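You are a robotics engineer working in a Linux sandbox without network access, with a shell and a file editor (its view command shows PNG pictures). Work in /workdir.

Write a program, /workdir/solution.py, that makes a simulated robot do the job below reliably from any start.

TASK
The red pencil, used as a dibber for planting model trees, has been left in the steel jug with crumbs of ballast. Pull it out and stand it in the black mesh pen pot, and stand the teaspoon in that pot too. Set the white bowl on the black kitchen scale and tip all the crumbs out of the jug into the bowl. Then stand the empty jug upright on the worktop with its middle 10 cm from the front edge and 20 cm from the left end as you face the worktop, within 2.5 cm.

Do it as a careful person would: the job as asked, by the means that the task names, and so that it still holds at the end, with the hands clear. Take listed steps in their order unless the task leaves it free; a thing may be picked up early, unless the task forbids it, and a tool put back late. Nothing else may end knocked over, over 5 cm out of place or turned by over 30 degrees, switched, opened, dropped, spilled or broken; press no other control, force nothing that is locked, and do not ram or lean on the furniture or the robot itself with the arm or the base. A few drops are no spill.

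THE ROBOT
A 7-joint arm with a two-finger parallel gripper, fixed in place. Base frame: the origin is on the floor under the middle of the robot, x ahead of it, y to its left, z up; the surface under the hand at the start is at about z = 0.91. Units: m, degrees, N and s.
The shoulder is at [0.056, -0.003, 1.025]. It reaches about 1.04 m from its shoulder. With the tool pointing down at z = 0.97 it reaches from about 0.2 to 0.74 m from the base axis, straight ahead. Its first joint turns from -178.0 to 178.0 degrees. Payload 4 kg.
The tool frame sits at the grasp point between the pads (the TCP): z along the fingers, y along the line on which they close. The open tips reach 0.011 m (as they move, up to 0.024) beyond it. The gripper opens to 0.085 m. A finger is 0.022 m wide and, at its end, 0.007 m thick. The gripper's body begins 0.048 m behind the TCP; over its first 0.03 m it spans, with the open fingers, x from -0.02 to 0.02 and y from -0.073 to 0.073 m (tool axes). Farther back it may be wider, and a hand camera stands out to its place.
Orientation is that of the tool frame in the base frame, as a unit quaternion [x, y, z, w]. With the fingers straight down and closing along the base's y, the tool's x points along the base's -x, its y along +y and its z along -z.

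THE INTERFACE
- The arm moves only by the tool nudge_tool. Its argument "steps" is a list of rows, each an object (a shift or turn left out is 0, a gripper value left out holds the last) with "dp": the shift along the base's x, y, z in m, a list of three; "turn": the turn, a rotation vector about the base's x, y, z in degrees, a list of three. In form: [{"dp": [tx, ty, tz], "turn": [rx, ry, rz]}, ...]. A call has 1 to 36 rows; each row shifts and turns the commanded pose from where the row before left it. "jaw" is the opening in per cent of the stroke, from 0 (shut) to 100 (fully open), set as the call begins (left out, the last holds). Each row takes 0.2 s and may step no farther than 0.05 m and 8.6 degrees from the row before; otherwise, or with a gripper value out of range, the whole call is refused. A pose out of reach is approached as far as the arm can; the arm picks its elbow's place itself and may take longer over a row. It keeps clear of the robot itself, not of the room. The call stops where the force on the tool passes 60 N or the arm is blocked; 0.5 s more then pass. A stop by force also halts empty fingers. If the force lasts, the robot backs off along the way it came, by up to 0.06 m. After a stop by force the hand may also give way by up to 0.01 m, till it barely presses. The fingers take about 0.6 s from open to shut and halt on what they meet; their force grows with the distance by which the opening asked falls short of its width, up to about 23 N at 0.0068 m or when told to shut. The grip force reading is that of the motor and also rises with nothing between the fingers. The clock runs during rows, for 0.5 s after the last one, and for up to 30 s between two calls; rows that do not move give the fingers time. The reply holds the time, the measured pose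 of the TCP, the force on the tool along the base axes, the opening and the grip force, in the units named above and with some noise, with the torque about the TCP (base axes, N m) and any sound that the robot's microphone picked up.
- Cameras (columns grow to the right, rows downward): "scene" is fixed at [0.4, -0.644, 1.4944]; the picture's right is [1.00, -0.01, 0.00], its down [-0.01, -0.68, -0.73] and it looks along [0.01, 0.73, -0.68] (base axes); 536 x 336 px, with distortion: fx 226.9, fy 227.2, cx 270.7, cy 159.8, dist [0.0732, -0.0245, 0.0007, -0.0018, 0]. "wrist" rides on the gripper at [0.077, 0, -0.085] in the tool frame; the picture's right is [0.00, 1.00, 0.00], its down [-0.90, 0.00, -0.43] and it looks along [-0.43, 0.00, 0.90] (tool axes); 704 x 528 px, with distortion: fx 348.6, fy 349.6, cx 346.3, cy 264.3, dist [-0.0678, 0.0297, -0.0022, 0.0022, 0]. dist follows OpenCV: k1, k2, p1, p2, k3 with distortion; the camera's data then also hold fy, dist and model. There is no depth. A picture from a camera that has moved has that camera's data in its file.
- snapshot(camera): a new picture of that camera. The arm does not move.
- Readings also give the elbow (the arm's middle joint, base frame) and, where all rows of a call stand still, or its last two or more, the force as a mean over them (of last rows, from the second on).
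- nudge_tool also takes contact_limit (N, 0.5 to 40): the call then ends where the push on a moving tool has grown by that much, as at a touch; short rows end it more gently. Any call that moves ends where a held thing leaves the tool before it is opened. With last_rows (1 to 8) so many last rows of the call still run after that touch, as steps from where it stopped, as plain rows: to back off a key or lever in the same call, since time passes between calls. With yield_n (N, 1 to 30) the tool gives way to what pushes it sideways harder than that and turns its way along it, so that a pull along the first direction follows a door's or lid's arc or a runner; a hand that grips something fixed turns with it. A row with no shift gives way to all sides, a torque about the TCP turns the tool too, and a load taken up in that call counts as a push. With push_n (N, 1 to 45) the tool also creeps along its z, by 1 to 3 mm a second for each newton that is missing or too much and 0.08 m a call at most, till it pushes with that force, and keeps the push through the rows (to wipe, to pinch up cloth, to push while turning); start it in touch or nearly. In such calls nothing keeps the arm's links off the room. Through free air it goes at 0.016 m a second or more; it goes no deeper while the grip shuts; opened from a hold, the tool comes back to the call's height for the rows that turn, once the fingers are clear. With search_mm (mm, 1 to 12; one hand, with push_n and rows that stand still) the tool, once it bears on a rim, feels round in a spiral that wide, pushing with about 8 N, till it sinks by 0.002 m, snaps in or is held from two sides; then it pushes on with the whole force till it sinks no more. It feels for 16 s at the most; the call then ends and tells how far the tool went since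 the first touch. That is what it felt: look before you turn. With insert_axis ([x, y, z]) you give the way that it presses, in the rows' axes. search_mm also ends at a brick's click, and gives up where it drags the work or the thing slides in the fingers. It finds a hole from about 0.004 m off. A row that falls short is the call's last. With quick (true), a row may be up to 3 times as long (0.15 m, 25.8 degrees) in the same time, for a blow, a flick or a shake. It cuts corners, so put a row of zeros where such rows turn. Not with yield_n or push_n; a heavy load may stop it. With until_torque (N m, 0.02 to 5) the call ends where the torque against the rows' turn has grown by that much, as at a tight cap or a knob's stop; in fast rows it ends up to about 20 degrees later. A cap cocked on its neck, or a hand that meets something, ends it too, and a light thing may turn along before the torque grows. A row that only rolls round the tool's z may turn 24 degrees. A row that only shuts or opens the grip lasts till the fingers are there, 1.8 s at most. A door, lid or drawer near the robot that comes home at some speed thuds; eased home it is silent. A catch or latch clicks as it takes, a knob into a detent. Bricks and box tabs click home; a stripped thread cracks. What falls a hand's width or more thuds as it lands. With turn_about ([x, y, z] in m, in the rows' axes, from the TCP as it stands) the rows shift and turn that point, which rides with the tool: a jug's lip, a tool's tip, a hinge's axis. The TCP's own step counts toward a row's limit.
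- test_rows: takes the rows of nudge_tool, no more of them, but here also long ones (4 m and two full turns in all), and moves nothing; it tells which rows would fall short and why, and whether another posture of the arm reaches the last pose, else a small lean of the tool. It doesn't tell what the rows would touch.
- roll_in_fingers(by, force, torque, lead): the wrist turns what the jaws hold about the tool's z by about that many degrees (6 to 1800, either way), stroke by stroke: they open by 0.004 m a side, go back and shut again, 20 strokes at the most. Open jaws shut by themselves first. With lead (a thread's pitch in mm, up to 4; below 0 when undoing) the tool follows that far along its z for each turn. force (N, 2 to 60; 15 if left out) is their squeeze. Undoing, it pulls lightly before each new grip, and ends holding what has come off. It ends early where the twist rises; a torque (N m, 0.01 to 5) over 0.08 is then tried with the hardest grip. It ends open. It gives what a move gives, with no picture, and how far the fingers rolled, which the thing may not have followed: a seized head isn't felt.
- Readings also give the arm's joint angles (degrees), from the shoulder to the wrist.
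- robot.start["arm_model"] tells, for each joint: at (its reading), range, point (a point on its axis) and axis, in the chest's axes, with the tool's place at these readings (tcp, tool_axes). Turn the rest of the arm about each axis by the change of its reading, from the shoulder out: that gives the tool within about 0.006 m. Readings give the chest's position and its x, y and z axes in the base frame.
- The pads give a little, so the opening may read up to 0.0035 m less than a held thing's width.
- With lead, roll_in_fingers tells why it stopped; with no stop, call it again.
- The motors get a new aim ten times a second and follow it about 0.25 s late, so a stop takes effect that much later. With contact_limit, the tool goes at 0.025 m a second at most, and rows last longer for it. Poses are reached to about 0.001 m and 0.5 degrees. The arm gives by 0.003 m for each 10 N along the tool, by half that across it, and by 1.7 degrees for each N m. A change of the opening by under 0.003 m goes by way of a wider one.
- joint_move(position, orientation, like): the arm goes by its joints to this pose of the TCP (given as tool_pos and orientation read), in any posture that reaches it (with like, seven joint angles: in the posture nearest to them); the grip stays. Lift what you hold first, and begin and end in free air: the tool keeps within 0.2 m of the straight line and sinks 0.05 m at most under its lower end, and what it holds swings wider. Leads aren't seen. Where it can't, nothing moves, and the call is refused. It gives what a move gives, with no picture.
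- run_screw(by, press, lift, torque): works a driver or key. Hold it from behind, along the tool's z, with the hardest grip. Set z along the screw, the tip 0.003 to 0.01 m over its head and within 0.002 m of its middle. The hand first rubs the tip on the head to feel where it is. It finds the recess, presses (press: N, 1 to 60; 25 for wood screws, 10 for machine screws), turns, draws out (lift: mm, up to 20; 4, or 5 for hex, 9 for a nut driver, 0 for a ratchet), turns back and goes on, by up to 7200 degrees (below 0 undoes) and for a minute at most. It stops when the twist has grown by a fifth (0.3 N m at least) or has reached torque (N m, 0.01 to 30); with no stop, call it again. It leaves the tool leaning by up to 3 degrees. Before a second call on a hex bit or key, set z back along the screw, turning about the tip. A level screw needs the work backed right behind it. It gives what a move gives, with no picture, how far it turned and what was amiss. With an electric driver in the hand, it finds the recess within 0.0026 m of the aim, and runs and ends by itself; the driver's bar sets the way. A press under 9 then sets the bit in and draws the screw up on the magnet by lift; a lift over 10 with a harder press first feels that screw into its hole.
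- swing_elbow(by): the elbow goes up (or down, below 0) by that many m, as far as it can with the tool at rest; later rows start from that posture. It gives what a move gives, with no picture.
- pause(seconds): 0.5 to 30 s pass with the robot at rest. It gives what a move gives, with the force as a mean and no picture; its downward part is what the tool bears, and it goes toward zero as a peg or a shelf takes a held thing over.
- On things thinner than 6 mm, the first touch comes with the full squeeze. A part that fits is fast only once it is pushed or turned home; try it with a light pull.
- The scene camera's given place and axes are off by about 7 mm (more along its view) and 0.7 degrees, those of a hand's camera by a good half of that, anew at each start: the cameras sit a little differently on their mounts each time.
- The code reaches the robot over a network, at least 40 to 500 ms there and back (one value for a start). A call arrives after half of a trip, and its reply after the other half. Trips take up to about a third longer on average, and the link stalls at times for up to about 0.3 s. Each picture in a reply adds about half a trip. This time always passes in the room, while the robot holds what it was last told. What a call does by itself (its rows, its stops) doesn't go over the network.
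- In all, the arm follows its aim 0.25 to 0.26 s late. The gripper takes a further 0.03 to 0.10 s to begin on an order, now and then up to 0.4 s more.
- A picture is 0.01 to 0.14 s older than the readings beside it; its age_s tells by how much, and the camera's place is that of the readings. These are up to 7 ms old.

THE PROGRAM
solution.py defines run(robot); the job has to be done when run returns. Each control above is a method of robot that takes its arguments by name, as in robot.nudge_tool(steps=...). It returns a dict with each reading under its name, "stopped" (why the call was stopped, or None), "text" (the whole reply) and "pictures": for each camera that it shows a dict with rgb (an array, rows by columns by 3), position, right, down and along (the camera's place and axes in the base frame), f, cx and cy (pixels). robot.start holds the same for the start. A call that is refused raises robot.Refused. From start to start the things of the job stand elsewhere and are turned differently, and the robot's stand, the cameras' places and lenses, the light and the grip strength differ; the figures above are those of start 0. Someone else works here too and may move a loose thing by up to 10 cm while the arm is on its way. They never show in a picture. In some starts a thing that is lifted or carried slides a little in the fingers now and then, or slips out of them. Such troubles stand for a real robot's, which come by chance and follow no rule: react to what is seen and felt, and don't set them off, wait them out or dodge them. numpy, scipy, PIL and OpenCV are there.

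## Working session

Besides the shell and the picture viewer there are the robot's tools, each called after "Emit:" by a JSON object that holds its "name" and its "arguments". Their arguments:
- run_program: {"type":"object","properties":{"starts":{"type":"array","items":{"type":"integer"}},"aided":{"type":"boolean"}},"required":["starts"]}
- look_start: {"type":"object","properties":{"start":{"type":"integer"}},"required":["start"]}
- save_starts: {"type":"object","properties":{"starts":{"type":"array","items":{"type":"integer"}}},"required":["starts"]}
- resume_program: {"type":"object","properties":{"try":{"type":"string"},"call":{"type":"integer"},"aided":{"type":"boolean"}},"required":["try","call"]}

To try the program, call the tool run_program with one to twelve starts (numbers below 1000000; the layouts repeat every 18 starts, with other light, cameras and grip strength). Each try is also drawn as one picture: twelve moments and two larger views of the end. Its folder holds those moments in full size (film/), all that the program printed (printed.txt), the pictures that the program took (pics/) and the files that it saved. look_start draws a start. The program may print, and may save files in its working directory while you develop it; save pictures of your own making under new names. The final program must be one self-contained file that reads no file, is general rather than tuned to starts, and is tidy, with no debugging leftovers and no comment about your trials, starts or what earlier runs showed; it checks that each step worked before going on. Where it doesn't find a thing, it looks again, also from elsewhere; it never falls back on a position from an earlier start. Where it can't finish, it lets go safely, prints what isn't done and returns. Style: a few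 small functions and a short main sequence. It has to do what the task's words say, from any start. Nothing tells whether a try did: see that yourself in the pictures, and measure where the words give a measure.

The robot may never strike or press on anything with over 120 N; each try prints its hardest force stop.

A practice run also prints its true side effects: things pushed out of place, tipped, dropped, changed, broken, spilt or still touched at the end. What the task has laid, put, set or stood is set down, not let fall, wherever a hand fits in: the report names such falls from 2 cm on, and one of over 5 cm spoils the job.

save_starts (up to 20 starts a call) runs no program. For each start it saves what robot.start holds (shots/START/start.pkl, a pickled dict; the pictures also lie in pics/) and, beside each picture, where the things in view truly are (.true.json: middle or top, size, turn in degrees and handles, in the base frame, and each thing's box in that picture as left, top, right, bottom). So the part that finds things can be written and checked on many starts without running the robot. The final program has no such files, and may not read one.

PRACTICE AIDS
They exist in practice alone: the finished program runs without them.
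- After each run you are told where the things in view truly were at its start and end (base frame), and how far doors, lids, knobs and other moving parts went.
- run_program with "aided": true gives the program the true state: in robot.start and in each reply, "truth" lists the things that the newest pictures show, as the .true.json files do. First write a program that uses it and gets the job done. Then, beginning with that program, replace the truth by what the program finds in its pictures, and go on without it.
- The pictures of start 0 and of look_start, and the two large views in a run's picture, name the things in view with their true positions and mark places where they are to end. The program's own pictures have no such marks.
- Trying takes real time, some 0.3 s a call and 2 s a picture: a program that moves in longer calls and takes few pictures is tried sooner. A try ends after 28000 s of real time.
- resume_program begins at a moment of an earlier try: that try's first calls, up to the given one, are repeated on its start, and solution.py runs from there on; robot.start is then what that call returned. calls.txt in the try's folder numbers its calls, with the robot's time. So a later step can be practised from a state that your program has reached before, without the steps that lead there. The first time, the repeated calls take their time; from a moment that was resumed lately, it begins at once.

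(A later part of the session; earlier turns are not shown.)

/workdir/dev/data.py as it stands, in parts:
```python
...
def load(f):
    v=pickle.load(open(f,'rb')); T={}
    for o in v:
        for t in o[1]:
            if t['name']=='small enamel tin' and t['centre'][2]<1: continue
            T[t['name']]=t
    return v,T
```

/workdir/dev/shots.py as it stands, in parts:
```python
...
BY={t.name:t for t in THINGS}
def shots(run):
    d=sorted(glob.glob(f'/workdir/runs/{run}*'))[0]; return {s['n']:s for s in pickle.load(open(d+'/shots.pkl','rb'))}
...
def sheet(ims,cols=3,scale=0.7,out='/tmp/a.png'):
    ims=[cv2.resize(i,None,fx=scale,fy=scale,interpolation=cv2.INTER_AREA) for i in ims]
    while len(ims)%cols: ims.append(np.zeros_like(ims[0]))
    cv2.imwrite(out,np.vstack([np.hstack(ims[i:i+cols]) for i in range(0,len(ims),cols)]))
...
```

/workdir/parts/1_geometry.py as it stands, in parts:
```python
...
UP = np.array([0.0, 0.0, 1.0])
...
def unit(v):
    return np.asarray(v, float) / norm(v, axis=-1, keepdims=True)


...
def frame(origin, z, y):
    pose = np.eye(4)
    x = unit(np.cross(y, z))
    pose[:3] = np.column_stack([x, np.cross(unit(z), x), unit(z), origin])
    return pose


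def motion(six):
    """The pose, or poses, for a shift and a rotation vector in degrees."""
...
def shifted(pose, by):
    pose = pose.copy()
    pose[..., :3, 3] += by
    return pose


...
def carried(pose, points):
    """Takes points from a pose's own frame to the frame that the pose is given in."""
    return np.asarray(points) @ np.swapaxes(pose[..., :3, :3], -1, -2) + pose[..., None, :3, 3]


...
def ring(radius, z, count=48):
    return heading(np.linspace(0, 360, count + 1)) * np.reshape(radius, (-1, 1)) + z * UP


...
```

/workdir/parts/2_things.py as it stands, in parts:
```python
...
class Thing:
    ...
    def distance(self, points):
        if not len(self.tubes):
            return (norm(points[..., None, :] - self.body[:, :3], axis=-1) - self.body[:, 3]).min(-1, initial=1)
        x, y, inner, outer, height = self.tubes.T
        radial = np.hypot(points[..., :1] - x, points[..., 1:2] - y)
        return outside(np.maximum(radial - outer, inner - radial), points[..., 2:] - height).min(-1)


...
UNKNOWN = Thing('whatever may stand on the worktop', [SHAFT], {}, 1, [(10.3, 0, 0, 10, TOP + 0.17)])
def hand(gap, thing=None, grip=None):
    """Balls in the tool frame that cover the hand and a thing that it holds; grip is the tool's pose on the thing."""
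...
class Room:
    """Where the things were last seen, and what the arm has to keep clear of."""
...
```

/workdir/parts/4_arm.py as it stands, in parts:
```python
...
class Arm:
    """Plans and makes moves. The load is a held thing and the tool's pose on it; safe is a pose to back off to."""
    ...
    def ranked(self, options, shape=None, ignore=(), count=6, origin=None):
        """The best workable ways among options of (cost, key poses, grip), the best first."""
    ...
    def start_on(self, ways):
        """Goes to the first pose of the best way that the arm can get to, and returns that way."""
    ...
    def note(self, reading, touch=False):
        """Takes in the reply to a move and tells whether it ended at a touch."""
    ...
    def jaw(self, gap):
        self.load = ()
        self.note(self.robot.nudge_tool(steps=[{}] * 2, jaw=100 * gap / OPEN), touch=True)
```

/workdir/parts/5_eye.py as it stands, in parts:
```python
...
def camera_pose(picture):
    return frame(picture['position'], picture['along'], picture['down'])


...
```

```bash
cd /workdir; cat parts/6_*.py parts/7_*.py; cat dev/debug.py; cat dev/shots.py; cat dev/ed.py; cat build.sh exp.sh
```

```text
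# ---------------------------------------------------------------- ways to take, put and pour

def pinches(thing, pose):
    """Grips on a pencil or spoon, the camera on the side of the end that is to go down.

    Each comes with its cost and the stance of the hand before it shuts, which may be rolled or skewed.
    """
    flat, rolled = [(0, skew) for skew in (0, 8, -8, 16, -16)], [(15, 0), (-15, 0)]
    if thing is SPOON:
        stations = [(1, -0.026, 0, flat), (-1, 0.006, 0, flat + rolled)]
    else:
        twists = [(0, 0), *rolled, (30, 0), (-30, 0)] if slants(pose) else flat
        stations = [(end, -end * x, 12 * abs(x - 0.055), twists) for end in (1, -1) for x in (0.068, 0.055, 0.042, 0.028)]
    for end, x, cost, twists in stations:
        for angle, (roll, skew) in product(range(45, 100, 10), twists):
            sunk = 0.009 if slants(pose) else pose[2, 3] - TOP - 0.0007 - 0.0003 * abs(roll)
            grip = frame([x, 0, 0], slant(90 - 90 * end, 90 - angle), [0, -end, 0])
            grip = shifted(grip, (0.011 * abs(grip[2, 0]) - sunk) * UP - TIP * grip[:3, 2])
            axis = np.array([x, 0, 0.012 * (thing is SPOON)])
            stance = motion([*axis, roll, 0, skew]) @ shifted(grip, -axis)
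            yield cost + abs(angle - 55) / 50 + abs(roll) / (100 if slants(pose) else 15) + abs(skew) / 12, grip, stance


def rim_grips(thing, pose):
    for side, roll in product(range(0, 360, 20), (1, -1)):
        grip = frame(0.07 * heading(side) + 0.054 * UP, slant(side + 180, 22), roll * slant(side, 68))
        yield 0, grip, grip


def neck_grips(thing, pose):
    """Grips round the top of the jug that leave room for its handle and spout."""
    for toward, tilt in product((27, 36, 45, 145, 160, 180, -160, -145, -45, -36, -27), (50, 58, 66, 74)):
        if tilt < 70 or 30 < abs(toward) < 90:
            grip = frame(0.102 * UP, slant(toward, tilt), -heading(toward + 90))
            yield abs(tilt - 66) / 20, grip, grip


def takes(pose, grips):
    """Paths down to a grip and up again with the thing, which is first drawn out if it slants."""
    for (cost, grip, stance), rise in product(grips, (0.08, 0.03)):
        tool = pose @ stance
        near = shifted(tool, 0.045 * unit(UP - tool[:3, 2]))
        drawn = shifted(tool, 0.035 * pose[2, 0] * pose[:3, 0] + (0.01 + 0.08 * abs(pose[2, 0])) * UP)
        yield cost + 8 * (0.08 - rise), [shifted(near, rise * UP), near, tool, drawn, shifted(drawn, 0.03 * UP)], grip


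def leaning(thing, grip, place, toward, lean):
    """The pose of a pencil or spoon that stands on the end beside the camera and leans toward a heading."""
    end = np.sign(grip[0, 0])
    pose = frame(place, -slant(toward, 90 - lean), -end * heading(toward + 90))
    return pose @ upright(-thing.body[np.argmax(end * thing.body[:, 0]), :3], 0)


def in_pot(thing, grip, pot):
    """Poses of a thing that stands on the pot's floor and leans on its rim."""
    feet = np.vstack([ring(radius, 0.008, count)[1:] for radius, count in ((0.031, 20), (0.016, 10), (0, 1))])
    rises = [(foot, unit(rest - foot)) for foot, rest in product(feet, ring(0.034, 0.097)[1:])]
    return np.array([leaning(thing, grip, pot + foot, bearing(rise), np.degrees(np.arccos(rise[2]))) for foot, rise in rises])


def into_pot(room, thing, grip):
    """Paths that lower a thing into the pot, leaning a little away from the hand."""
    pot, spots = room.poses[POT][:3, 3], [(0, 0, 14), (-0.015, 0, 22)]
    if thing is SPOON:
        spots += [(0.02, 0, 5), *((ahead, way * aside, lean) for way in (1, -1)
                                  for ahead, aside, lean in ((0, 0.015, 10), (-0.003, 0.02, 8), (0.012, 0.014, 5)))]
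    for toward, (ahead, aside, lean), short in product(range(0, 360, 20), spots, (0, 0.006, 0.012)):
        place = pot + ahead * heading(toward) + aside * heading(toward + 90) + (0.008 + short) * UP
        tool = leaning(thing, grip, place, toward, lean) @ grip
        crowding = heading(toward) @ unit(room.poses[JUG][:3, 3] - pot)
        yield 0.4 * crowding + 20 * np.hypot(ahead, aside) + 80 * short, [shifted(tool, (0.125 - short) * UP), tool], grip


def onto(place, grip, middle=np.zeros(3)):
    """Paths that stand a thing with its middle on a place."""
    for yaw in range(0, 360, 20):
        tool = upright(place, yaw) @ upright(-middle, 0) @ grip
        yield 0, [shifted(tool, 0.04 * UP), tool], grip


def aside(tool, grip):
    """Paths that set a thing down on the worktop, the nearer the better."""
    for place in plane(MIDDLE + 0.008 * UP, (0.22, 0.5), 0.06).reshape(-1, 3):
        for _, keys, _ in onto(place, grip):
            yield 10 * apart(keys[0], tool), keys, grip


def pours(room, grip):
    """Paths that tip the jug over its rim, which comes down toward the bowl as the jug's foot swings clear.

    They tip it sideways, because the pads bear little twist.
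    """
    bowl = room.poses[BOWL][:3, 3] + 0.068 * UP
    for toward, turn, back in product(range(0, 360, 15), (60, 75, 90, -60, -75, -90), (0, 0.015)):
        side = bearing(grip[:3, 2]) + turn
        lip, keys = 0.039 * heading(side) + 0.115 * UP, []
        for tilt in (5, 45, 70, 95, 120, 140):
            rise = 0.022 + back + max(0, 0.125 * np.cos(np.radians(tilt - 8)))
            spot = bowl - 0.015 * heading(toward) - back * heading(toward - turn) + rise * UP
            keys.append(turned(upright(spot, toward - side) @ upright(-lip, 0), heading(toward + 90), tilt, spot) @ grip)
        yield 6 * np.cos(np.radians(turn)) ** 2 + 20 * back, keys, grip


# ---------------------------------------------------------------- the steps

def best_takes(arm, thing, grips, gap, uses):
    """Ways to take a thing, ranked together with the best way for each later use. Grips tried before rank lower."""
    pose, ways = arm.room.poses[thing], []
    grips = [(cost + sum(abs(stance - old).max() < 0.01 for old in arm.tried), grip, stance) for cost, grip, stance in grips(thing, pose)]
    for way in arm.ranked(takes(pose, grips), hand(gap), [thing], 30):
        if len(ways) < 4 and not any(np.allclose(way.grip, other.grip) for other in ways):
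            later = [arm.ranked(use(way.grip), hand(gap, thing, way.grip), [thing], 1, way.posture) for use in uses]
            if all(later):
                ways.append(way._replace(cost=way.cost + sum(its[0].cost for its in later)))
    return sorted(ways, key=lambda way: way.cost)


def take(eye, thing, grips, gap, *uses):
    """Finds a thing, follows it on the way down, grips it and lifts it."""
    arm, poses, pose = eye.arm, eye.room.poses, eye.locate(thing, 1 + (thing is PENCIL))
    ways = best_takes(arm, thing, grips, gap, uses)
    arm.jaw(gap)
    way = arm.start_on(ways)
    for key in way.keys[:2]:
        arm.follow(poses[thing] @ inv(pose) @ key, step=0.02)
        if eye.track(thing) > 0.02:
            raise Setback(f'the {thing.name} has been moved')
    down, drawn, lifted = poses[thing] @ inv(pose) @ way.keys[2:]
    arm.tried.append(inv(pose) @ way.keys[2])
    if thing in (PENCIL, SPOON) and not slants(pose):
        short = arm.touch_down(down, 0.005)
        arm.follow(shifted(down, (short - 0.001) * UP))
    else:
        short = arm.follow(down, step=0.005, contact_limit=4) and (arm.pose - down)[2, 3]
    if short > 0.0035:
        raise Setback(f'the fingers did not get round the {thing.name}')
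    arm.jaw(0)
    if thing is JUG and arm.gap < 0.07:
        arm.jaw(gap)
        raise Setback('the fingers did not meet the sides of the jug')
    arm.load = thing, way.grip
    del poses[thing]
    arm.follow(drawn, lifted, step=0.01)
    eye.check_load()


def vantages(eye, ways, targets):
    """The same ways, begun a little back or aside if the targets are better seen from there."""
    for way, back, side in product(ways, (0, 0.07, 0.13), (0, -0.07, 0.07)):
        toward = bearing(way.keys[0][:3, 2])
        tool = shifted(way.keys[0], side * heading(toward + 90) - back * heading(toward))
        blind = any(eye.would_see(target, tool) < 0.5 for target in targets)
        yield way.cost + 5 * np.hypot(back, side) + 3 * blind, [tool, *way.keys], way.grip


def line_up(eye, use, *targets):
    """Goes to the start of a way to use the load, and anew if the load or a target has shifted. Returns its keys."""
    arm = eye.arm
    for _ in range(4):
        thing, grip = arm.load
        shape = hand(arm.gap + RELEASE, thing, grip)
        keys = arm.start_on(arm.ranked(vantages(eye, arm.ranked(use(grip), shape), targets), shape)).keys
        eye.check_load()
        if all([eye.track(target) < 0.004 for target in targets]) and arm.load[1] is grip:
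            arm.follow(keys[1], step=0.02)
            arm.safe = keys[1]
            return keys[1:]
    raise Setback(f'the {thing.name} could not be lined up')


def let_go(eye):
    """Opens the fingers and draws the hand back."""
    arm, (thing, grip) = eye.arm, eye.arm.load
    eye.room.poses[thing] = arm.pose @ inv(grip)
    arm.jaw(min(arm.gap + RELEASE, OPEN))
    back = shifted(arm.pose, 0.05 * unit(0.5 * UP - arm.pose[:3, 2]))
    arm.safe = shifted(back, 0.03 * UP)
    arm.follow(back, arm.safe, step=0.015)


def set_down(eye, keys, floor=TOP):
    """Lowers the load till it touches, and lets go."""
    thing = eye.arm.load[0]
    if eye.arm.touch_down(keys[-1], 0.02) > 0.015:
        raise Setback(f'something is in the way under the {thing.name}')
    let_go(eye)
    pose = eye.room.poses[thing]
    eye.room.poses[thing] = upright([*pose[:2, 3], floor], bearing(pose[:3, 0]))


def stand_in_pot(eye, thing):
    arm, use = eye.arm, partial(into_pot, eye.room, thing)
    eye.locate(POT)
    take(eye, thing, pinches, 0.022, use)
    keys, grip = line_up(eye, use, POT), arm.load[1]
    if arm.touch_down(keys[-1], 0, 1.5) > 0.02 or eye.track(POT) > 0.02:
        raise Setback(f'the {thing.name} did not go down into the pot')
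    let_go(eye)
    model, poses = HELD_SPOON if thing is SPOON else thing, in_pot(thing, grip, eye.locate(POT, 2)[:3, 3])
    score, eye.room.poses[thing] = refine(model, eye.views, poses[match(model, eye.views, poses, 2).argmax()])
    if score < 0.3 and (eye.find(thing, eye.views) or score < 0.1):
        raise Setback(f'the {thing.name} is not in the pot')
    eye.room.potted.append(thing)


def bowl_onto_scale(eye):
    def pan():
        return carried(eye.room.poses[SCALE], [PAN])[0]

    def use(grip):
        return onto(pan() + 0.003 * UP, grip)

    eye.locate(SCALE)
    take(eye, BOWL, rim_grips, 0.035, use)
    set_down(eye, line_up(eye, use, SCALE), pan()[2])
    if norm(eye.locate(BOWL)[:3, 3] - pan()) > 0.015:
        raise Setback('the bowl is not on the middle of the scale')


def jug_place(room):
    return carried(room.poses[CORNER], [[0.1, -0.2, 0]])[0]


def onto_jug_place(room, grip):
    return onto(jug_place(room) + 0.002 * UP, grip, JUG_MIDDLE)


def crumbs_into_bowl(eye):
    arm, pour = eye.arm, partial(pours, eye.room)
    take(eye, JUG, neck_grips, OPEN, pour, partial(onto_jug_place, eye.room))
    keys = line_up(eye, pour, BOWL)
    arm.follow(*keys[1:4], step=0.02, angle=5)
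    arm.follow(*keys[4:], step=0.01, angle=1.5)
    arm.note(arm.robot.pause(seconds=3))
    arm.follow(*keys[-2::-1], step=0.02, angle=5)
    if holds_crumbs(eye.check_load(), arm.pose @ inv(arm.load[1])):
        raise Setback('crumbs are left in the jug')


def jug_onto_place(eye):
    use = partial(onto_jug_place, eye.room)
    if not eye.arm.load:
        take(eye, JUG, neck_grips, OPEN, use)
    set_down(eye, line_up(eye, use))
    if norm(carried(eye.locate(JUG), [JUG_MIDDLE])[0] - jug_place(eye.room)) > 0.01:
        raise Setback('the jug is not on its place')


def recover(eye):
    """Backs off and sets down whatever the hand holds."""
    arm = eye.arm
    for _ in range(2):
        with suppress(Setback):
            if arm.safe is not None:
                arm.follow(arm.safe, step=0.015)
            if arm.load:
                set_down(eye, arm.start_on(arm.ranked(aside(arm.pose, arm.load[1]))).keys)
            return


def attempt(eye, step):
    for _ in range(6):
        try:
            step(eye)
            return True
        except Setback as setback:
            print(f'Setback: {setback}.')
            recover(eye)
    return False


STEPS = [('find the things', Eye.survey),
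         ('stand the pencil in the pen pot', partial(stand_in_pot, thing=PENCIL)),
         ('stand the teaspoon in the pen pot', partial(stand_in_pot, thing=SPOON)),
         ('set the bowl on the scale', bowl_onto_scale),
         ('tip the crumbs into the bowl', crumbs_into_bowl),
         ('stand the jug on its place', jug_onto_place)]


def run(robot):
    eye = Eye(Arm(robot, Room(robot.start['pictures']['scene']['position'])))
    for done, (_, step) in enumerate(STEPS):
        if not attempt(eye, step):
            print('Not done:', '; '.join(name for name, _ in STEPS[done:]))
            return
    print('All done.')


# ---- development only
import time, pickle, traceback
NAMES={'jug':'ballast jug','pen pot':'pen pot','bowl':'mixing bowl','scale':'kitchen scale','teaspoon':'teaspoon','tins':'small enamel tin','pencil':'pencil'}
class Dev: truth={}; n=0; log=[]; arm=None; shots=[]
def say(*a): Dev.log.append(' '.join(str(x) for x in a))
def fmt(v,k=1e3): return '['+' '.join(f'{x*k:.0f}' if abs(x*k)>=10 else f'{x*k:.1f}' for x in np.ravel(v))+']'
def off(thing,pose):
    t=Dev.truth.get(NAMES.get(thing.name))
    if t is None or pose is None: return ''
    mid={'jug':[0.021,0,0.058],'pen pot':[0,0,0.049],'bowl':[0,0,0.034],'scale':[0,0,0.009],'teaspoon':[0,0,0.007],'tins':[0,0,0.108]}.get(thing.name,[0,0,0])
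    e=carried(pose,[mid])[0]-t['centre']
    return f"err{fmt(e)} yaw {bearing(pose[:3,0]):.0f}/{t['yaw']:.0f} slope {np.degrees(np.arcsin(abs(pose[2,0]))):.0f} tilt {np.degrees(np.arccos(np.clip(pose[2,2],-1,1))):.0f}/{t.get('tilt')} z{t['foot_top_z']}"
class Spy:
    def __init__(s,r): s.r=r; s.start=r.start; s.Refused=r.Refused
    def __getattr__(s,name):
        def call(**k):
            try: out=getattr(s.r,name)(**k)
            except s.r.Refused as e: Dev.n+=1; say('   REFUSED',name,str(e)[:150]); raise
            Dev.n+=1
            if name=='snapshot':
                Dev.truth={t['name']:t for t in out.get('truth') or [] if not(t['name']=='small enamel tin' and t['centre'][2]<1)}; Dev.pic=out['pictures']['wrist']
            elif out['stopped'] or 'out of reach' in out['text']: say('   stop',Dev.n,name,(out['stopped'] or out['text'][:200]).replace('the force on the tool changed by as much as was asked','touch').split(';')[0],'F',fmt(out['ft_force'],1))
            return out
        return call
def wrap(owner,name,after):
    get=(lambda:owner[name]) if isinstance(owner,dict) else (lambda:getattr(owner,name)); f=get()
    def g(*a,**k):
        t=time.time(); r=f(*a,**k); after(r,time.time()-t,*a,**k); return r
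    owner.__setitem__(name,g) if isinstance(owner,dict) else setattr(owner,name,g)
tl=lambda k:f"{bearing(k[:3,2]):.0f}/{np.degrees(np.arccos(-k[2,2])):.0f}"
G=globals()
wrap(G,'search',lambda r,dt,th,v,*a:say(f' search {th.name} n{len(v)} {r[0]:.2f}',fmt(r[1][:3,3]) if r[1] is not None else '',off(th,r[1])))
wrap(G,'mount_error',lambda r,dt,*a:say('mount',fmt(r[:3,3]),fmt(Rot.from_matrix(r[:3,:3]).as_rotvec(degrees=True),1)))
wrap(Arm,'start_on',lambda r,dt,arm,ways:say(f' go #{Dev.n} t{arm.reading["t"]:.0f} n{len(ways)} c{r.cost:.1f}',fmt(arm.pose[:3,3]),tl(arm.pose),fmt(arm.joints,1)))
wrap(Arm,'touch_down',lambda r,dt,arm,*a:say(f' touch #{Dev.n} {r*1e3:.1f}',fmt(arm.reading['ft_force'],1),fmt(arm.joints,1)))
wrap(Arm,'jaw',lambda r,dt,arm,g:say(f' jaw #{Dev.n} {g} -> {arm.gap*1e3:.1f}'))
def _snap(r,dt,eye,*a):
    if eye.arm.load and not a: th,g=eye.arm.load; say(f'  held #{Dev.n} {th.name} gap {eye.arm.gap*1e3:.1f}',off(th,eye.arm.pose@inv(g)))
    Dev.view=r; Dev.shots.append(dict(n=Dev.n,pic={k:(cv2.imencode('.png',v)[1] if k=='rgb' else v) for k,v in Dev.pic.items()},tool=r.camera@inv(eye.mount),mount=eye.mount,wood=eye.wood,gap=eye.arm.gap,truth=Dev.truth,load=eye.arm.load and (eye.arm.load[0].name,eye.arm.load[1]),poses={t.name:p for t,p in eye.room.poses.items()},moment=eye.arm.reading['moment'],force=eye.arm.reading.get('mean force')))
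wrap(Eye,'snap',_snap)
wrap(Eye,'track',lambda r,dt,eye,th:say(f' track #{Dev.n} {th.name} {match(th,[Dev.view],eye.room.poses[th][None])[0]:.2f} vis {visible(th,[Dev.view],eye.room.poses[th]):.2f}',off(th,eye.room.poses[th])))
def _load(r,dt,eye):
    th,g=eye.arm.load; p=eye.arm.pose@inv(g); say(f' load #{Dev.n} {th.name} {match(th,[Dev.view],p[None])[0]:.2f} gap {eye.arm.gap*1e3:.1f} grip {fmt(g[:3,3])} {tl(g)}',off(th,p))
wrap(Eye,'check_load',_load)
wrap(G,'refine',lambda r,dt,th,v,p,*a:slants(p) and len(v)==2 and Dev.n==getattr(Dev,'potn',0) and say(f' inpot {r[0]:.2f}',off(th,r[1])))
wrap(G,'in_pot',lambda *a:setattr(Dev,'potn',Dev.n))
wrap(G,'holds_crumbs',lambda r,dt,*a:say(' crumbs',r))
_init=Setback.__init__
def _sb(self,*a): say('SETBACK',Dev.n,*a); _init(self,*a)
Setback.__init__=_sb
_run=run
def run(robot):
    t=time.time()
    try: _run(Spy(robot))
    except Setback: pass
    except Exception: print(traceback.format_exc()[-500:])
    open('log.txt','w').write('\n'.join(Dev.log)+'\n'); pickle.dump(Dev.shots,open('shots.pkl','wb'))
    print(f'calls {Dev.n} real {time.time()-t:.0f}s cpu {time.process_time():.0f}s', )
import sys,pickle,glob
for f in ('1_geometry','2_things','3_vision'): exec(open(f'/workdir/parts/{f}.py').read())
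np.set_printoptions(precision=1,suppress=True,linewidth=200)
BY={t.name:t for t in THINGS}
def shots(run):
    d=sorted(glob.glob(f'/workdir/runs/{run}*'))[0]; return {s['n']:s for s in pickle.load(open(d+'/shots.pkl','rb'))}
def view(s,masked=True):
    pic=dict(s['pic']); pic['rgb']=cv2.imdecode(pic['rgb'],1)
    return View(pic,s['tool'],s['mount'],s['wood'],hand(s['gap'],*((BY[s['load'][0]],s['load'][1]) if s['load'] and masked else ())))
def show(v,items=(),mask=False,text=''):
    im=np.uint8(np.clip(v.rgb*[165,126,90],0,255))[...,::-1].copy()
    if mask: im[v.clear<0.5]+=np.uint8([40,0,0])
    for i,pts in enumerate(items):
        for p in v.project(pts): 
            if abs(p).max()<2000: cv2.circle(im,np.int32(p*16),20,[(0,255,0),(255,255,0),(255,0,255)][min(i,2)],-1,cv2.LINE_AA,4)
    cv2.putText(im,text,(5,22),0,0.8,(0,255,255),2); return im
def sheet(ims,cols=3,scale=0.7,out='/tmp/a.png'):
    ims=[cv2.resize(i,None,fx=scale,fy=scale,interpolation=cv2.INTER_AREA) for i in ims]
    while len(ims)%cols: ims.append(np.zeros_like(ims[0]))
    cv2.imwrite(out,np.vstack([np.hstack(ims[i:i+cols]) for i in range(0,len(ims),cols)]))
if __name__=='__main__':
    S=shots(sys.argv[1]); ims=[]
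    for n in map(int,sys.argv[2:]):
        s=S[min(S,key=lambda k:abs(k-n))]; it=[np.vstack([carried(p,BY[k].points) for k,p in s['poses'].items()]+[np.zeros((1,3))])]
        if s['load']: it.append(carried(s['tool']@inv(s['load'][1]),BY[s['load'][0]].points))
        ims.append(show(view(s),it,text=str(s['n'])))
    sheet(ims,3 if len(ims)!=4 else 2,0.7)
G,T,V,A,E,P,S=[f'/workdir/parts/{n}.py' for n in ('1_geometry','2_things','3_vision','4_arm','5_eye','6_plans','7_steps')]
D='/workdir/dev/debug.py'
def sub(p,a,b):
    s=open(p).read(); assert s.count(a)==1,(p,a,s.count(a)); open(p,'w').write(s.replace(a,b))
def between(p,a,b,new):
    s=open(p).read(); i=s.index(a); j=s.index(b,i) if b else len(s); open(p,'w').write(s[:i]+new+s[j:])
#!/bin/sh
cd /workdir; cat parts/[1-7]_*.py > solution.py
[ "$1" = dev ] && cat dev/debug.py >> solution.py
python -m py_compile solution.py && wc -l solution.py
#!/bin/sh
cd /workdir; cat parts/[1-7]_*.py "$1" > solution.py; python -m py_compile solution.py
```

```bash
cd /workdir; ls runs/026_start8 runs/026_start8/film; cd dev; OMP_NUM_THREADS=1 python shots.py 026_start8 29 33 39 42 87 90; python - <<'E'
import pickle
S=pickle.load(open('/workdir/runs/026_start8/shots.pkl','rb'))
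for s in S:
    if s['n']==42:
        for k,v in s['truth'].items(): print(k,v)
        for k,v in s['poses'].items(): print(k,v[:3,3].round(3))
for k,v in S[-1]['truth'].items(): print(k,v['centre'])
E
```

```text
runs/026_start8:
calls.txt
film
film.png
log.txt
pics
printed.txt
shots.pkl
solution.py

runs/026_start8/film:
00_0s.png
01_18s.png
02_38s.png
03_76s.png
04_96s.png
05_115s.png
06_138s.png
07_164s.png
08_197s.png
09_224s.png
10_266s.png
11_306s.png
pencil {'name': 'pencil', 'centre': [0.717, 0.348, 0.914], 'size': [0.172, 0.008, 0.008], 'yaw': -131.0, 'tilt': 112, 'foot_top_z': [0.909, 0.919]}
pen pot {'name': 'pen pot', 'centre': [0.491, 0.196, 0.959], 'size': [0.08, 0.08, 0.098], 'yaw': 3.0, 'tilt': 0, 'foot_top_z': [0.91, 1.008]}
teaspoon {'name': 'teaspoon', 'centre': [0.538, -0.391, 0.917], 'size': [0.14, 0.029, 0.014], 'yaw': -22.0, 'tilt': 0, 'foot_top_z': [0.91, 0.924], 'handles': [[0.52, -0.384, 0.917]]}
mixing bowl {'name': 'mixing bowl', 'centre': [0.637, -0.211, 0.944], 'size': [0.15, 0.148, 0.068], 'yaw': -66.0, 'tilt': 0, 'foot_top_z': [0.91, 0.978]}
kitchen scale pan {'name': 'kitchen scale pan', 'top': [0.666, 0.0, 0.928], 'size': [0.146, 0.14], 'yaw': -90.0}
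ballast jug {'name': 'ballast jug', 'centre': [0.633, 0.235, 0.968], 'size': [0.14, 0.096, 0.116], 'yaw': -40.0, 'tilt': 0, 'foot_top_z': [0.91, 1.026], 'handles': [[0.685, 0.191, 0.984]]}
hobby cupboard worktop {'name': 'hobby cupboard worktop', 'top': [0.738, -0.55, 0.91], 'size': [2.192, 0.596], 'yaw': -90.0}
small enamel tin {'name': 'small enamel tin', 'centre': [0.67, 0.398, 1.018], 'size': [0.074, 0.074, 0.072], 'yaw': 180.0, 'tilt': 0, 'foot_top_z': [0.982, 1.054]}
top left hobby cupboard drawer {'name': 'top left hobby cupboard drawer', 'centre': [0.675, 0.221, 0.778], 'handles': [[0.444, 0.221, 0.796]], 'moves': 'slides', 'axis': [-1.0, 0.0, 0.0], 'now': 0.0, 'shut_open': [0.0, 0.475]}
kitchen scale {'name': 'kitchen scale', 'centre': [0.648, 0.0, 0.919], 'size': [0.17, 0.22, 0.018], 'yaw': -90.0, 'tilt': 0, 'foot_top_z': [0.91, 0.928]}
second left hobby cupboard drawer {'name': 'second left hobby cupboard drawer', 'centre': [0.675, 0.221, 0.634], 'handles': [[0.444, 0.221, 0.652]], 'moves': 'slides', 'axis': [-1.0, 0.0, 0.0], 'now': 0.0, 'shut_open': [0.0, 0.475]}
bowl [ 0.639 -0.211  0.91 ]
scale [0.649 0.    0.91 ]
tins [0.67  0.398 0.91 ]
jug [0.618 0.248 0.91 ]
pen pot [0.491 0.196 0.91 ]
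box [ 0.919 -0.1    0.91 ]
corner of the worktop [0.428 0.549 0.91 ]
glass [ 0.734 -0.498  0.91 ]
teaspoon [ 0.539 -0.39   0.91 ]
pencil [0.714 0.343 0.914]
pencil [0.717, 0.348, 0.914]
pen pot [0.491, 0.196, 0.959]
teaspoon [0.538, -0.391, 0.917]
mixing bowl [0.637, -0.211, 0.944]Traceback (most recent call last):
  File "<stdin>", line 7, in <module>
KeyError: 'centre'
```

View /tmp/a.png

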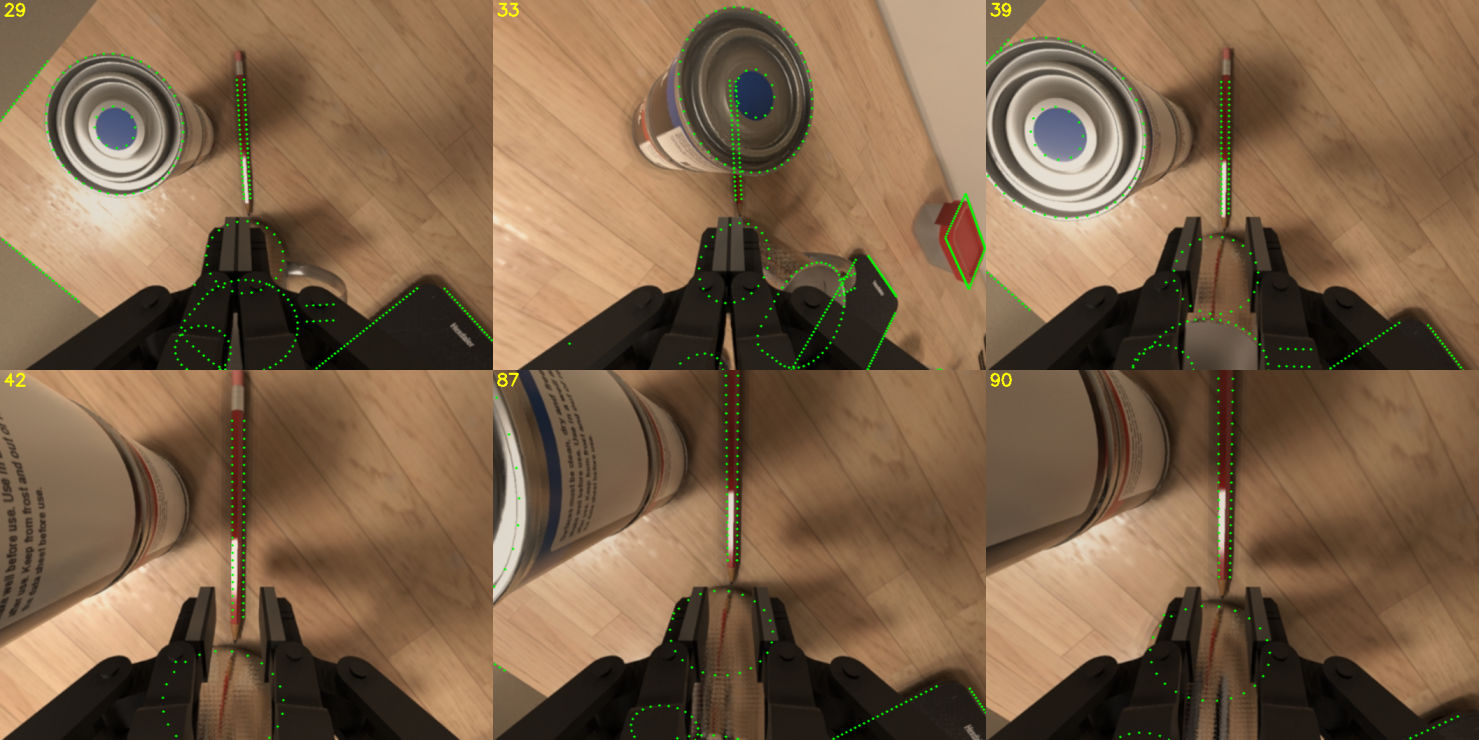

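```bash
cd /workdir; sed -n '40,46p;88,93p;137,142p' runs/026_start8/calls.txt | cut -c1-420; python - <<'E'
import cv2,numpy as np,glob
fs=sorted(glob.glob('/workdir/runs/026_start8/film/*'))
print([cv2.imread(f).shape for f in fs[:1]])
ims=[cv2.imread(fs[i]) for i in (4,6,9,10)]
cv2.imwrite('/tmp/a.png',np.vstack([np.hstack(ims[:2]),np.hstack(ims[2:])]))
E
```

```text
40 96.3 s nudge_tool
41 97.4 s pause
42 97.5 s snapshot
43 99.7 s nudge_tool
44 100.5 s nudge_tool
45 102.6 s nudge_tool
46 105.9 s joint_move
88 174.9 s nudge_tool
89 176.0 s pause
90 176.1 s snapshot
91 178.8 s nudge_tool
92 179.6 s nudge_tool
93 181.4 s nudge_tool
137 261.1 s nudge_tool
138 262.3 s pause
139 262.4 s snapshot
140 265.0 s nudge_tool
141 265.8 s nudge_tool
142 267.6 s nudge_tool
[(400, 640, 3)]
```

View /tmp/a.png

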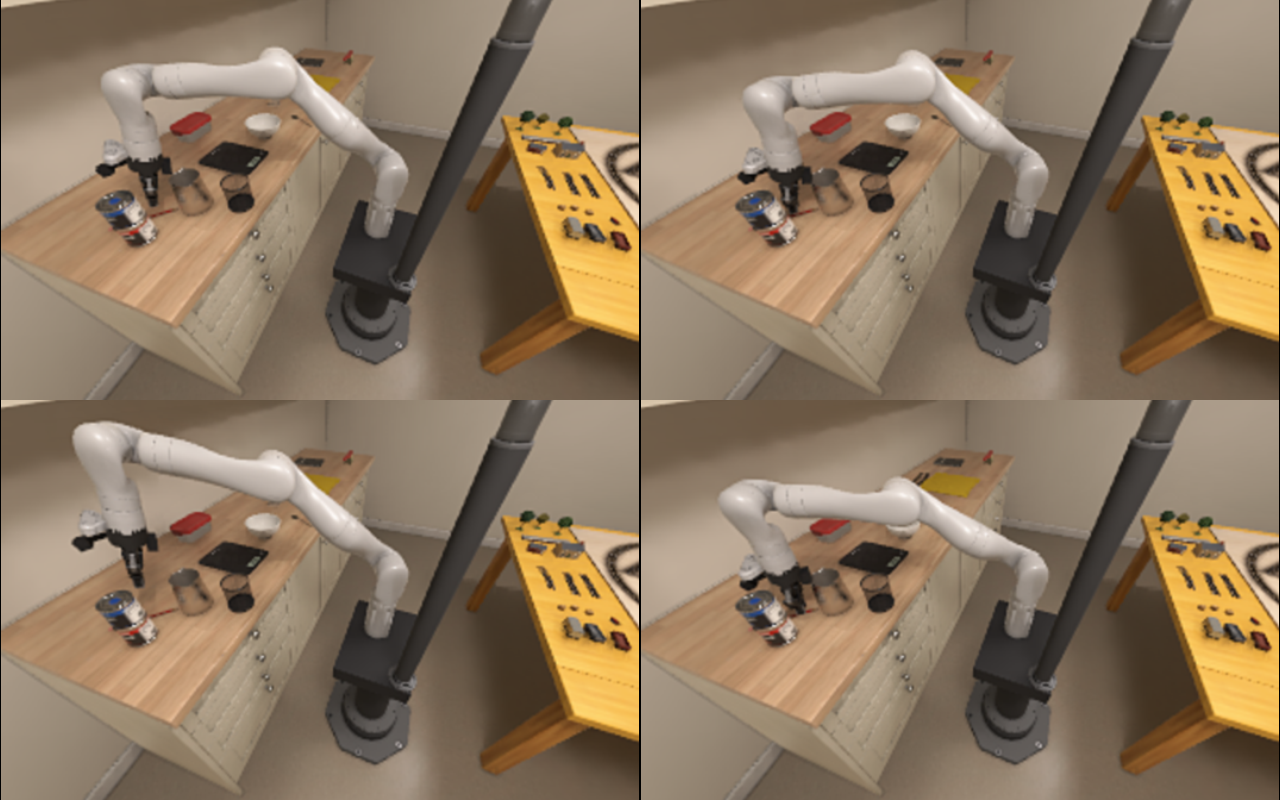

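```bash
cd /workdir/dev; cat > t8.py <<'E'
from shots import *
S=shots('026_start8')
np.set_printoptions(precision=0,suppress=True)
for n,short in ((42,22.9),(66,23.3),(90,12.0),(114,23.2),(139,12.5),(162,11.5)):
    s=S[n]; near=s['tool']; d=0.045*unit(UP-near[:3,2]); goal=shifted(near,-d); g6=shifted(goal,0.006*UP)
    t=(near[2,3]-(goal[2,3]+short/1e3))/(near[2,3]-g6[2,3])
    p=shifted(near,t*(g6-near)[:3,3]); 
    sh=hand(0.022); c=carried(p,sh[:,:3])
    print(n,p[:3,3]*1e3)
    for k in ('tins','jug'):
        dist=BY[k].distance(carried(inv(s['poses'][k]),c))-sh[:,3]; i=dist.argmin(); print('  ',k,(dist[i]*1e3).round(1),sh[i]*1e3)
    r=carried(inv(p)@s['poses']['tins'],ring(0.037,0.144,24)); i=np.argsort(abs(r[:,1]))[:7]; print('   tins rim',(r[np.sort(i)]*1e3).tolist().__repr__()[:0],' '.join(str(x) for x in r[np.sort(i)]*1e3))
    r=carried(inv(p)@s['poses']['jug'],ring(0.04,0.116,24)); i=np.argsort(norm(r[:,:2],axis=1))[:3]; print('   jug rim',' '.join(str(x) for x in r[np.sort(i)]*1e3))
E
OMP_NUM_THREADS=1 python t8.py; ls /workdir/dev /workdir/src
```

```text
42 [690. 315. 959.]
   tins 15.8 [  0. -35. -55.  19.]
   jug 11.1 [  0.   0. -78.  28.]
   tins rim  [ 96. -41. -72.] [ 53. -39. -84.] [ 61. -34. -82.] [ 70. -32. -79.] [ 80. -33. -77.] [ 88. -36. -74.] [ 96. -41. -72.]
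   jug rim [-40.  -0. -80.] [-38. -11. -79.] [-39. -21. -80.]
66 [689. 318. 958.]
   tins 7.0 [  0. -48. -80.  20.]
   jug 11.6 [  0.   0. -78.  28.]
   tins rim  [ 39. -45. -89.] [ 47. -39. -87.] [ 56. -36. -84.] [ 65. -36. -82.] [ 74. -37. -79.] [ 83. -42. -77.] [ 90. -48. -75.]
   jug rim [-40.  11. -81.] [-40.   0. -81.] [-42. -10. -82.]
90 [674. 297. 946.]
   tins 5.7 [  89.    0. -108.   25.]
   jug -0.9 [  0.   0. -78.  28.]
   tins rim  [108. -39. -99.] [  63.  -37. -103.] [  72.  -33. -102.] [  81.  -31. -101.] [  91.  -31. -100.] [100. -34. -99.] [108. -39. -99.]
   jug rim [-32.  10. -83.] [-27.   0. -83.] [-26. -10. -83.]
114 [689. 317. 959.]
   tins 13.9 [  0. -35. -55.  19.]
   jug 11.8 [  0.   0. -78.  28.]
   tins rim  [ 95. -39. -73.] [ 52. -37. -84.] [ 60. -33. -82.] [ 69. -31. -80.] [ 79. -31. -77.] [ 87. -34. -75.] [ 95. -39. -73.]
   jug rim [-41.   2. -80.] [-39.  -9. -80.] [-40. -19. -80.]
139 [684. 308. 948.]
   tins 5.1 [  0. -48. -80.  20.]
   jug 14.4 [  0.   0. -78.  28.]
   tins rim  [ 86. -52. -99.] [  34.  -49. -104.] [  42.  -43. -103.] [  51.  -40. -102.] [  60.  -40. -102.] [  70.  -41. -101.] [  79.  -46. -100.]
   jug rim [-43.   6. -82.] [-43.  -4. -82.] [-45. -14. -82.]
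162 [674. 298. 946.]
   tins 17.4 [  89.    0. -108.   25.]
   jug 0.7 [  0.   0. -78.  28.]
   tins rim  [  99.  -54. -100.] [  47.  -50. -104.] [  55.  -45. -103.] [  64.  -42. -103.] [  74.  -41. -102.] [  83.  -43. -101.] [  92.  -47. -100.]
   jug rim [-29.   5. -83.] [-29.  -5. -83.] [-31. -15. -83.]
/workdir/dev:
common.py
data.py
dbg.py
debug.py
e1.py
e2.py
e3.py
e4.py
e5.py
ed.py
mounts.pkl
plan.py
shots.py
t8.py
t_15.py
t_cal.py
t_cal2.py
t_f.py
t_find.py
t_hue.py
t_in.py
t_in2.py
t_in3.py
t_j2.py
t_j3.py
t_jug.py
t_map.py
t_pen.py
t_pot.py
t_prof.py
t_shape.py
t_sp.py
t_sp2.py
t_sp3.py
t_spoon.py
v0.py

/workdir/src:
ex0.py
ex1.py
g0.py
m0.py
p0.py
```

```bash
cd /workdir; python - <<'E'
import cv2,numpy as np,glob
fs=sorted(glob.glob('/workdir/runs/026_start8/film/*'))
ims=[cv2.resize(cv2.imread(fs[i])[40:260,50:250],None,fx=2.4,fy=2.4,interpolation=cv2.INTER_CUBIC) for i in (3,4,5,6,9,10)]
im=np.vstack([np.hstack(ims[:3]),np.hstack(ims[3:])])
cv2.imwrite('/tmp/a.png',np.uint8(255*(im/255)**0.6))
E
```

```text
(no output)
```

View /tmp/a.png

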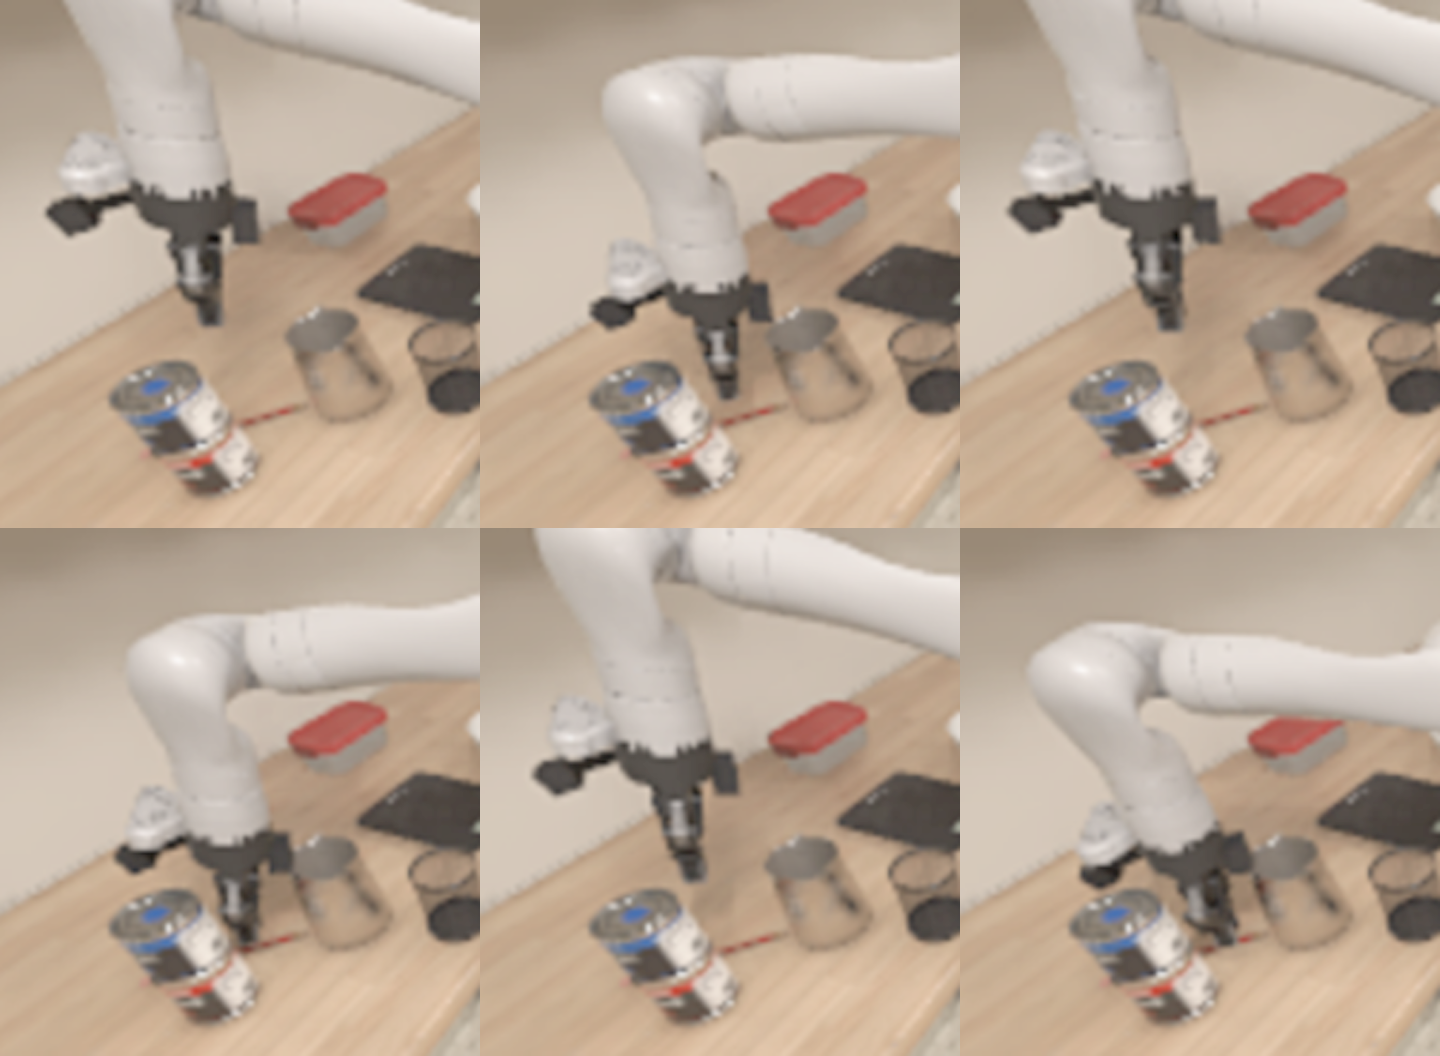

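```bash
cd /workdir; cat > dev/e6.py <<'E'


import pickle
def run(robot):
    pic=robot.start['pictures']['scene']
    arm=Arm(robot,Room(pic['position'])); arm.room.poses[UNKNOWN]=np.eye(4); arm.jaw(0.022)
    cam=camera_pose(pic); out=[]
    mid=cam[:3,3]+0.24*cam[:3,2]; z=cam[:3,1]
    for roll in (0,45,90,135,180,270):
        tool=frame(mid+0.08*z,z,cam[:3,0])@motion([0,0,0,0,0,roll])
        try: arm.start_on(arm.ranked([(0,[tool],None)]))
        except Setback as e: print(roll,e); continue
        arm.note(robot.pause(seconds=0.5))
        out.append((arm.pose,robot.snapshot(camera='scene')['pictures']['scene']))
    pickle.dump(out,open('hand.pkl','wb'))
E
./exp.sh dev/e6.py
```

```text
(no output)
```

Emit:
{"name": "resume_program", "arguments": {"try": "026_start8", "call": 1}}

```text
start 8: the program crashed; ended at 2 s after 0 calls; force stops 0; side effects: none; picture: runs/027_start8/film.png
truly, at the start (base frame, m): pencil middle [0.717, 0.348, 0.914], turned -131.0 degrees; pen pot middle [0.491, 0.196, 0.959], turned 3.0 degrees; teaspoon middle [0.538, -0.391, 0.917], turned -22.0 degrees; mixing bowl middle [0.637, -0.211, 0.944], turned -66.0 degrees; kitchen scale pan top [0.666, 0.0, 0.928], turned -90.0 degrees; ballast jug middle [0.633, 0.235, 0.968], turned -40.0 degrees; hobby cupboard worktop top [0.738, -0.55, 0.91], turned -90.0 degrees; kitchen scale tare button middle [0.562, -0.055, 0.929], slid to -0.0 (shut 0.0, open 0.002); kitchen scale middle [0.648, 0.0, 0.919], turned -90.0 degrees
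truly, at the end (base frame, m): pencil middle [0.717, 0.348, 0.914], turned -131.0 degrees; pen pot middle [0.491, 0.196, 0.959], turned 3.0 degrees; teaspoon middle [0.538, -0.391, 0.917], turned -22.0 degrees; mixing bowl middle [0.637, -0.211, 0.944], turned -66.0 degrees; kitchen scale pan top [0.666, 0.0, 0.928], turned -90.0 degrees; ballast jug middle [0.633, 0.235, 0.968], turned -40.0 degrees; hobby cupboard worktop top [0.738, -0.55, 0.91], turned -90.0 degrees; kitchen scale tare button middle [0.562, -0.055, 0.929], slid to -0.0 (shut 0.0, open 0.002); kitchen scale middle [0.648, 0.0, 0.919], turned -90.0 degrees
truly, parts that move: kitchen scale tare button slides from 0 (shut) to 2 (open) mm: -0 at the start, -0 to -0 on the way, -0 at the end
Traceback (most recent call last):
  File "solution.py", line 1021, in run
    pic=robot.start['pictures']['scene']
        ~~~~~~~~~~~~~~~~~~~~~~~^^^^^^^^^
KeyError: 'scene'
```

Emit:
{"name": "run_program", "arguments": {"starts": [8]}}

```text
start 8: the program ran to its end; ended at 48 s after 26 calls; force stops 0; side effects: none; picture: runs/028_start8/film.png
truly, at the start (base frame, m): pencil middle [0.717, 0.348, 0.914], turned -131.0 degrees; pen pot middle [0.491, 0.196, 0.959], turned 3.0 degrees; teaspoon middle [0.538, -0.391, 0.917], turned -22.0 degrees; mixing bowl middle [0.637, -0.211, 0.944], turned -66.0 degrees; kitchen scale pan top [0.666, 0.0, 0.928], turned -90.0 degrees; ballast jug middle [0.633, 0.235, 0.968], turned -40.0 degrees; hobby cupboard worktop top [0.738, -0.55, 0.91], turned -90.0 degrees; kitchen scale tare button middle [0.562, -0.055, 0.929], slid to -0.0 (shut 0.0, open 0.002); kitchen scale middle [0.648, 0.0, 0.919], turned -90.0 degrees
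truly, at the end (base frame, m): pencil middle [0.717, 0.348, 0.914], turned -131.0 degrees; pen pot middle [0.491, 0.196, 0.959], turned 3.0 degrees; kitchen scale pan top [0.666, 0.0, 0.928], turned -90.0 degrees; ballast jug middle [0.633, 0.235, 0.968], turned -40.0 degrees
truly, parts that move: kitchen scale tare button slides from 0 (shut) to 2 (open) mm: -0 at the start, -0 to -0 on the way, -0 at the end
```

```bash
cd /workdir/dev; cat > t_hand.py <<'E'
from shots import *
H=pickle.load(open('/workdir/runs/028_start8/hand.pkl','rb')); ims=[]
for tool,p in H:
    K=np.array([[p['f'],0,p['cx']],[0,p['fy'],p['cy']],[0,0,1]]); cam=frame(p['position'],p['along'],p['down'])
    s=3; im=cv2.resize(cv2.undistort(p['rgb'],K,np.array(p['dist'])),None,fx=s,fy=s,interpolation=cv2.INTER_CUBIC)[...,::-1]
    im=np.uint8(255*(im/255)**0.6).copy(); sh=hand(0.022)
    for c,r in zip(carried(inv(cam)@tool,sh[:,:3])@K.T,sh[:,3]): cv2.circle(im,np.int32((c[:2]/c[2]+0.5)*s),int(s*p['f']*r/c[2]),(0,255,0),1)
    x,y=int(p['cx']*s),int(p['cy']*s); ims.append(im[y-330:y+350,x-350:x+350])
sheet(ims,3,0.75)
E
python t_hand.py
```

```text
(no output)
```

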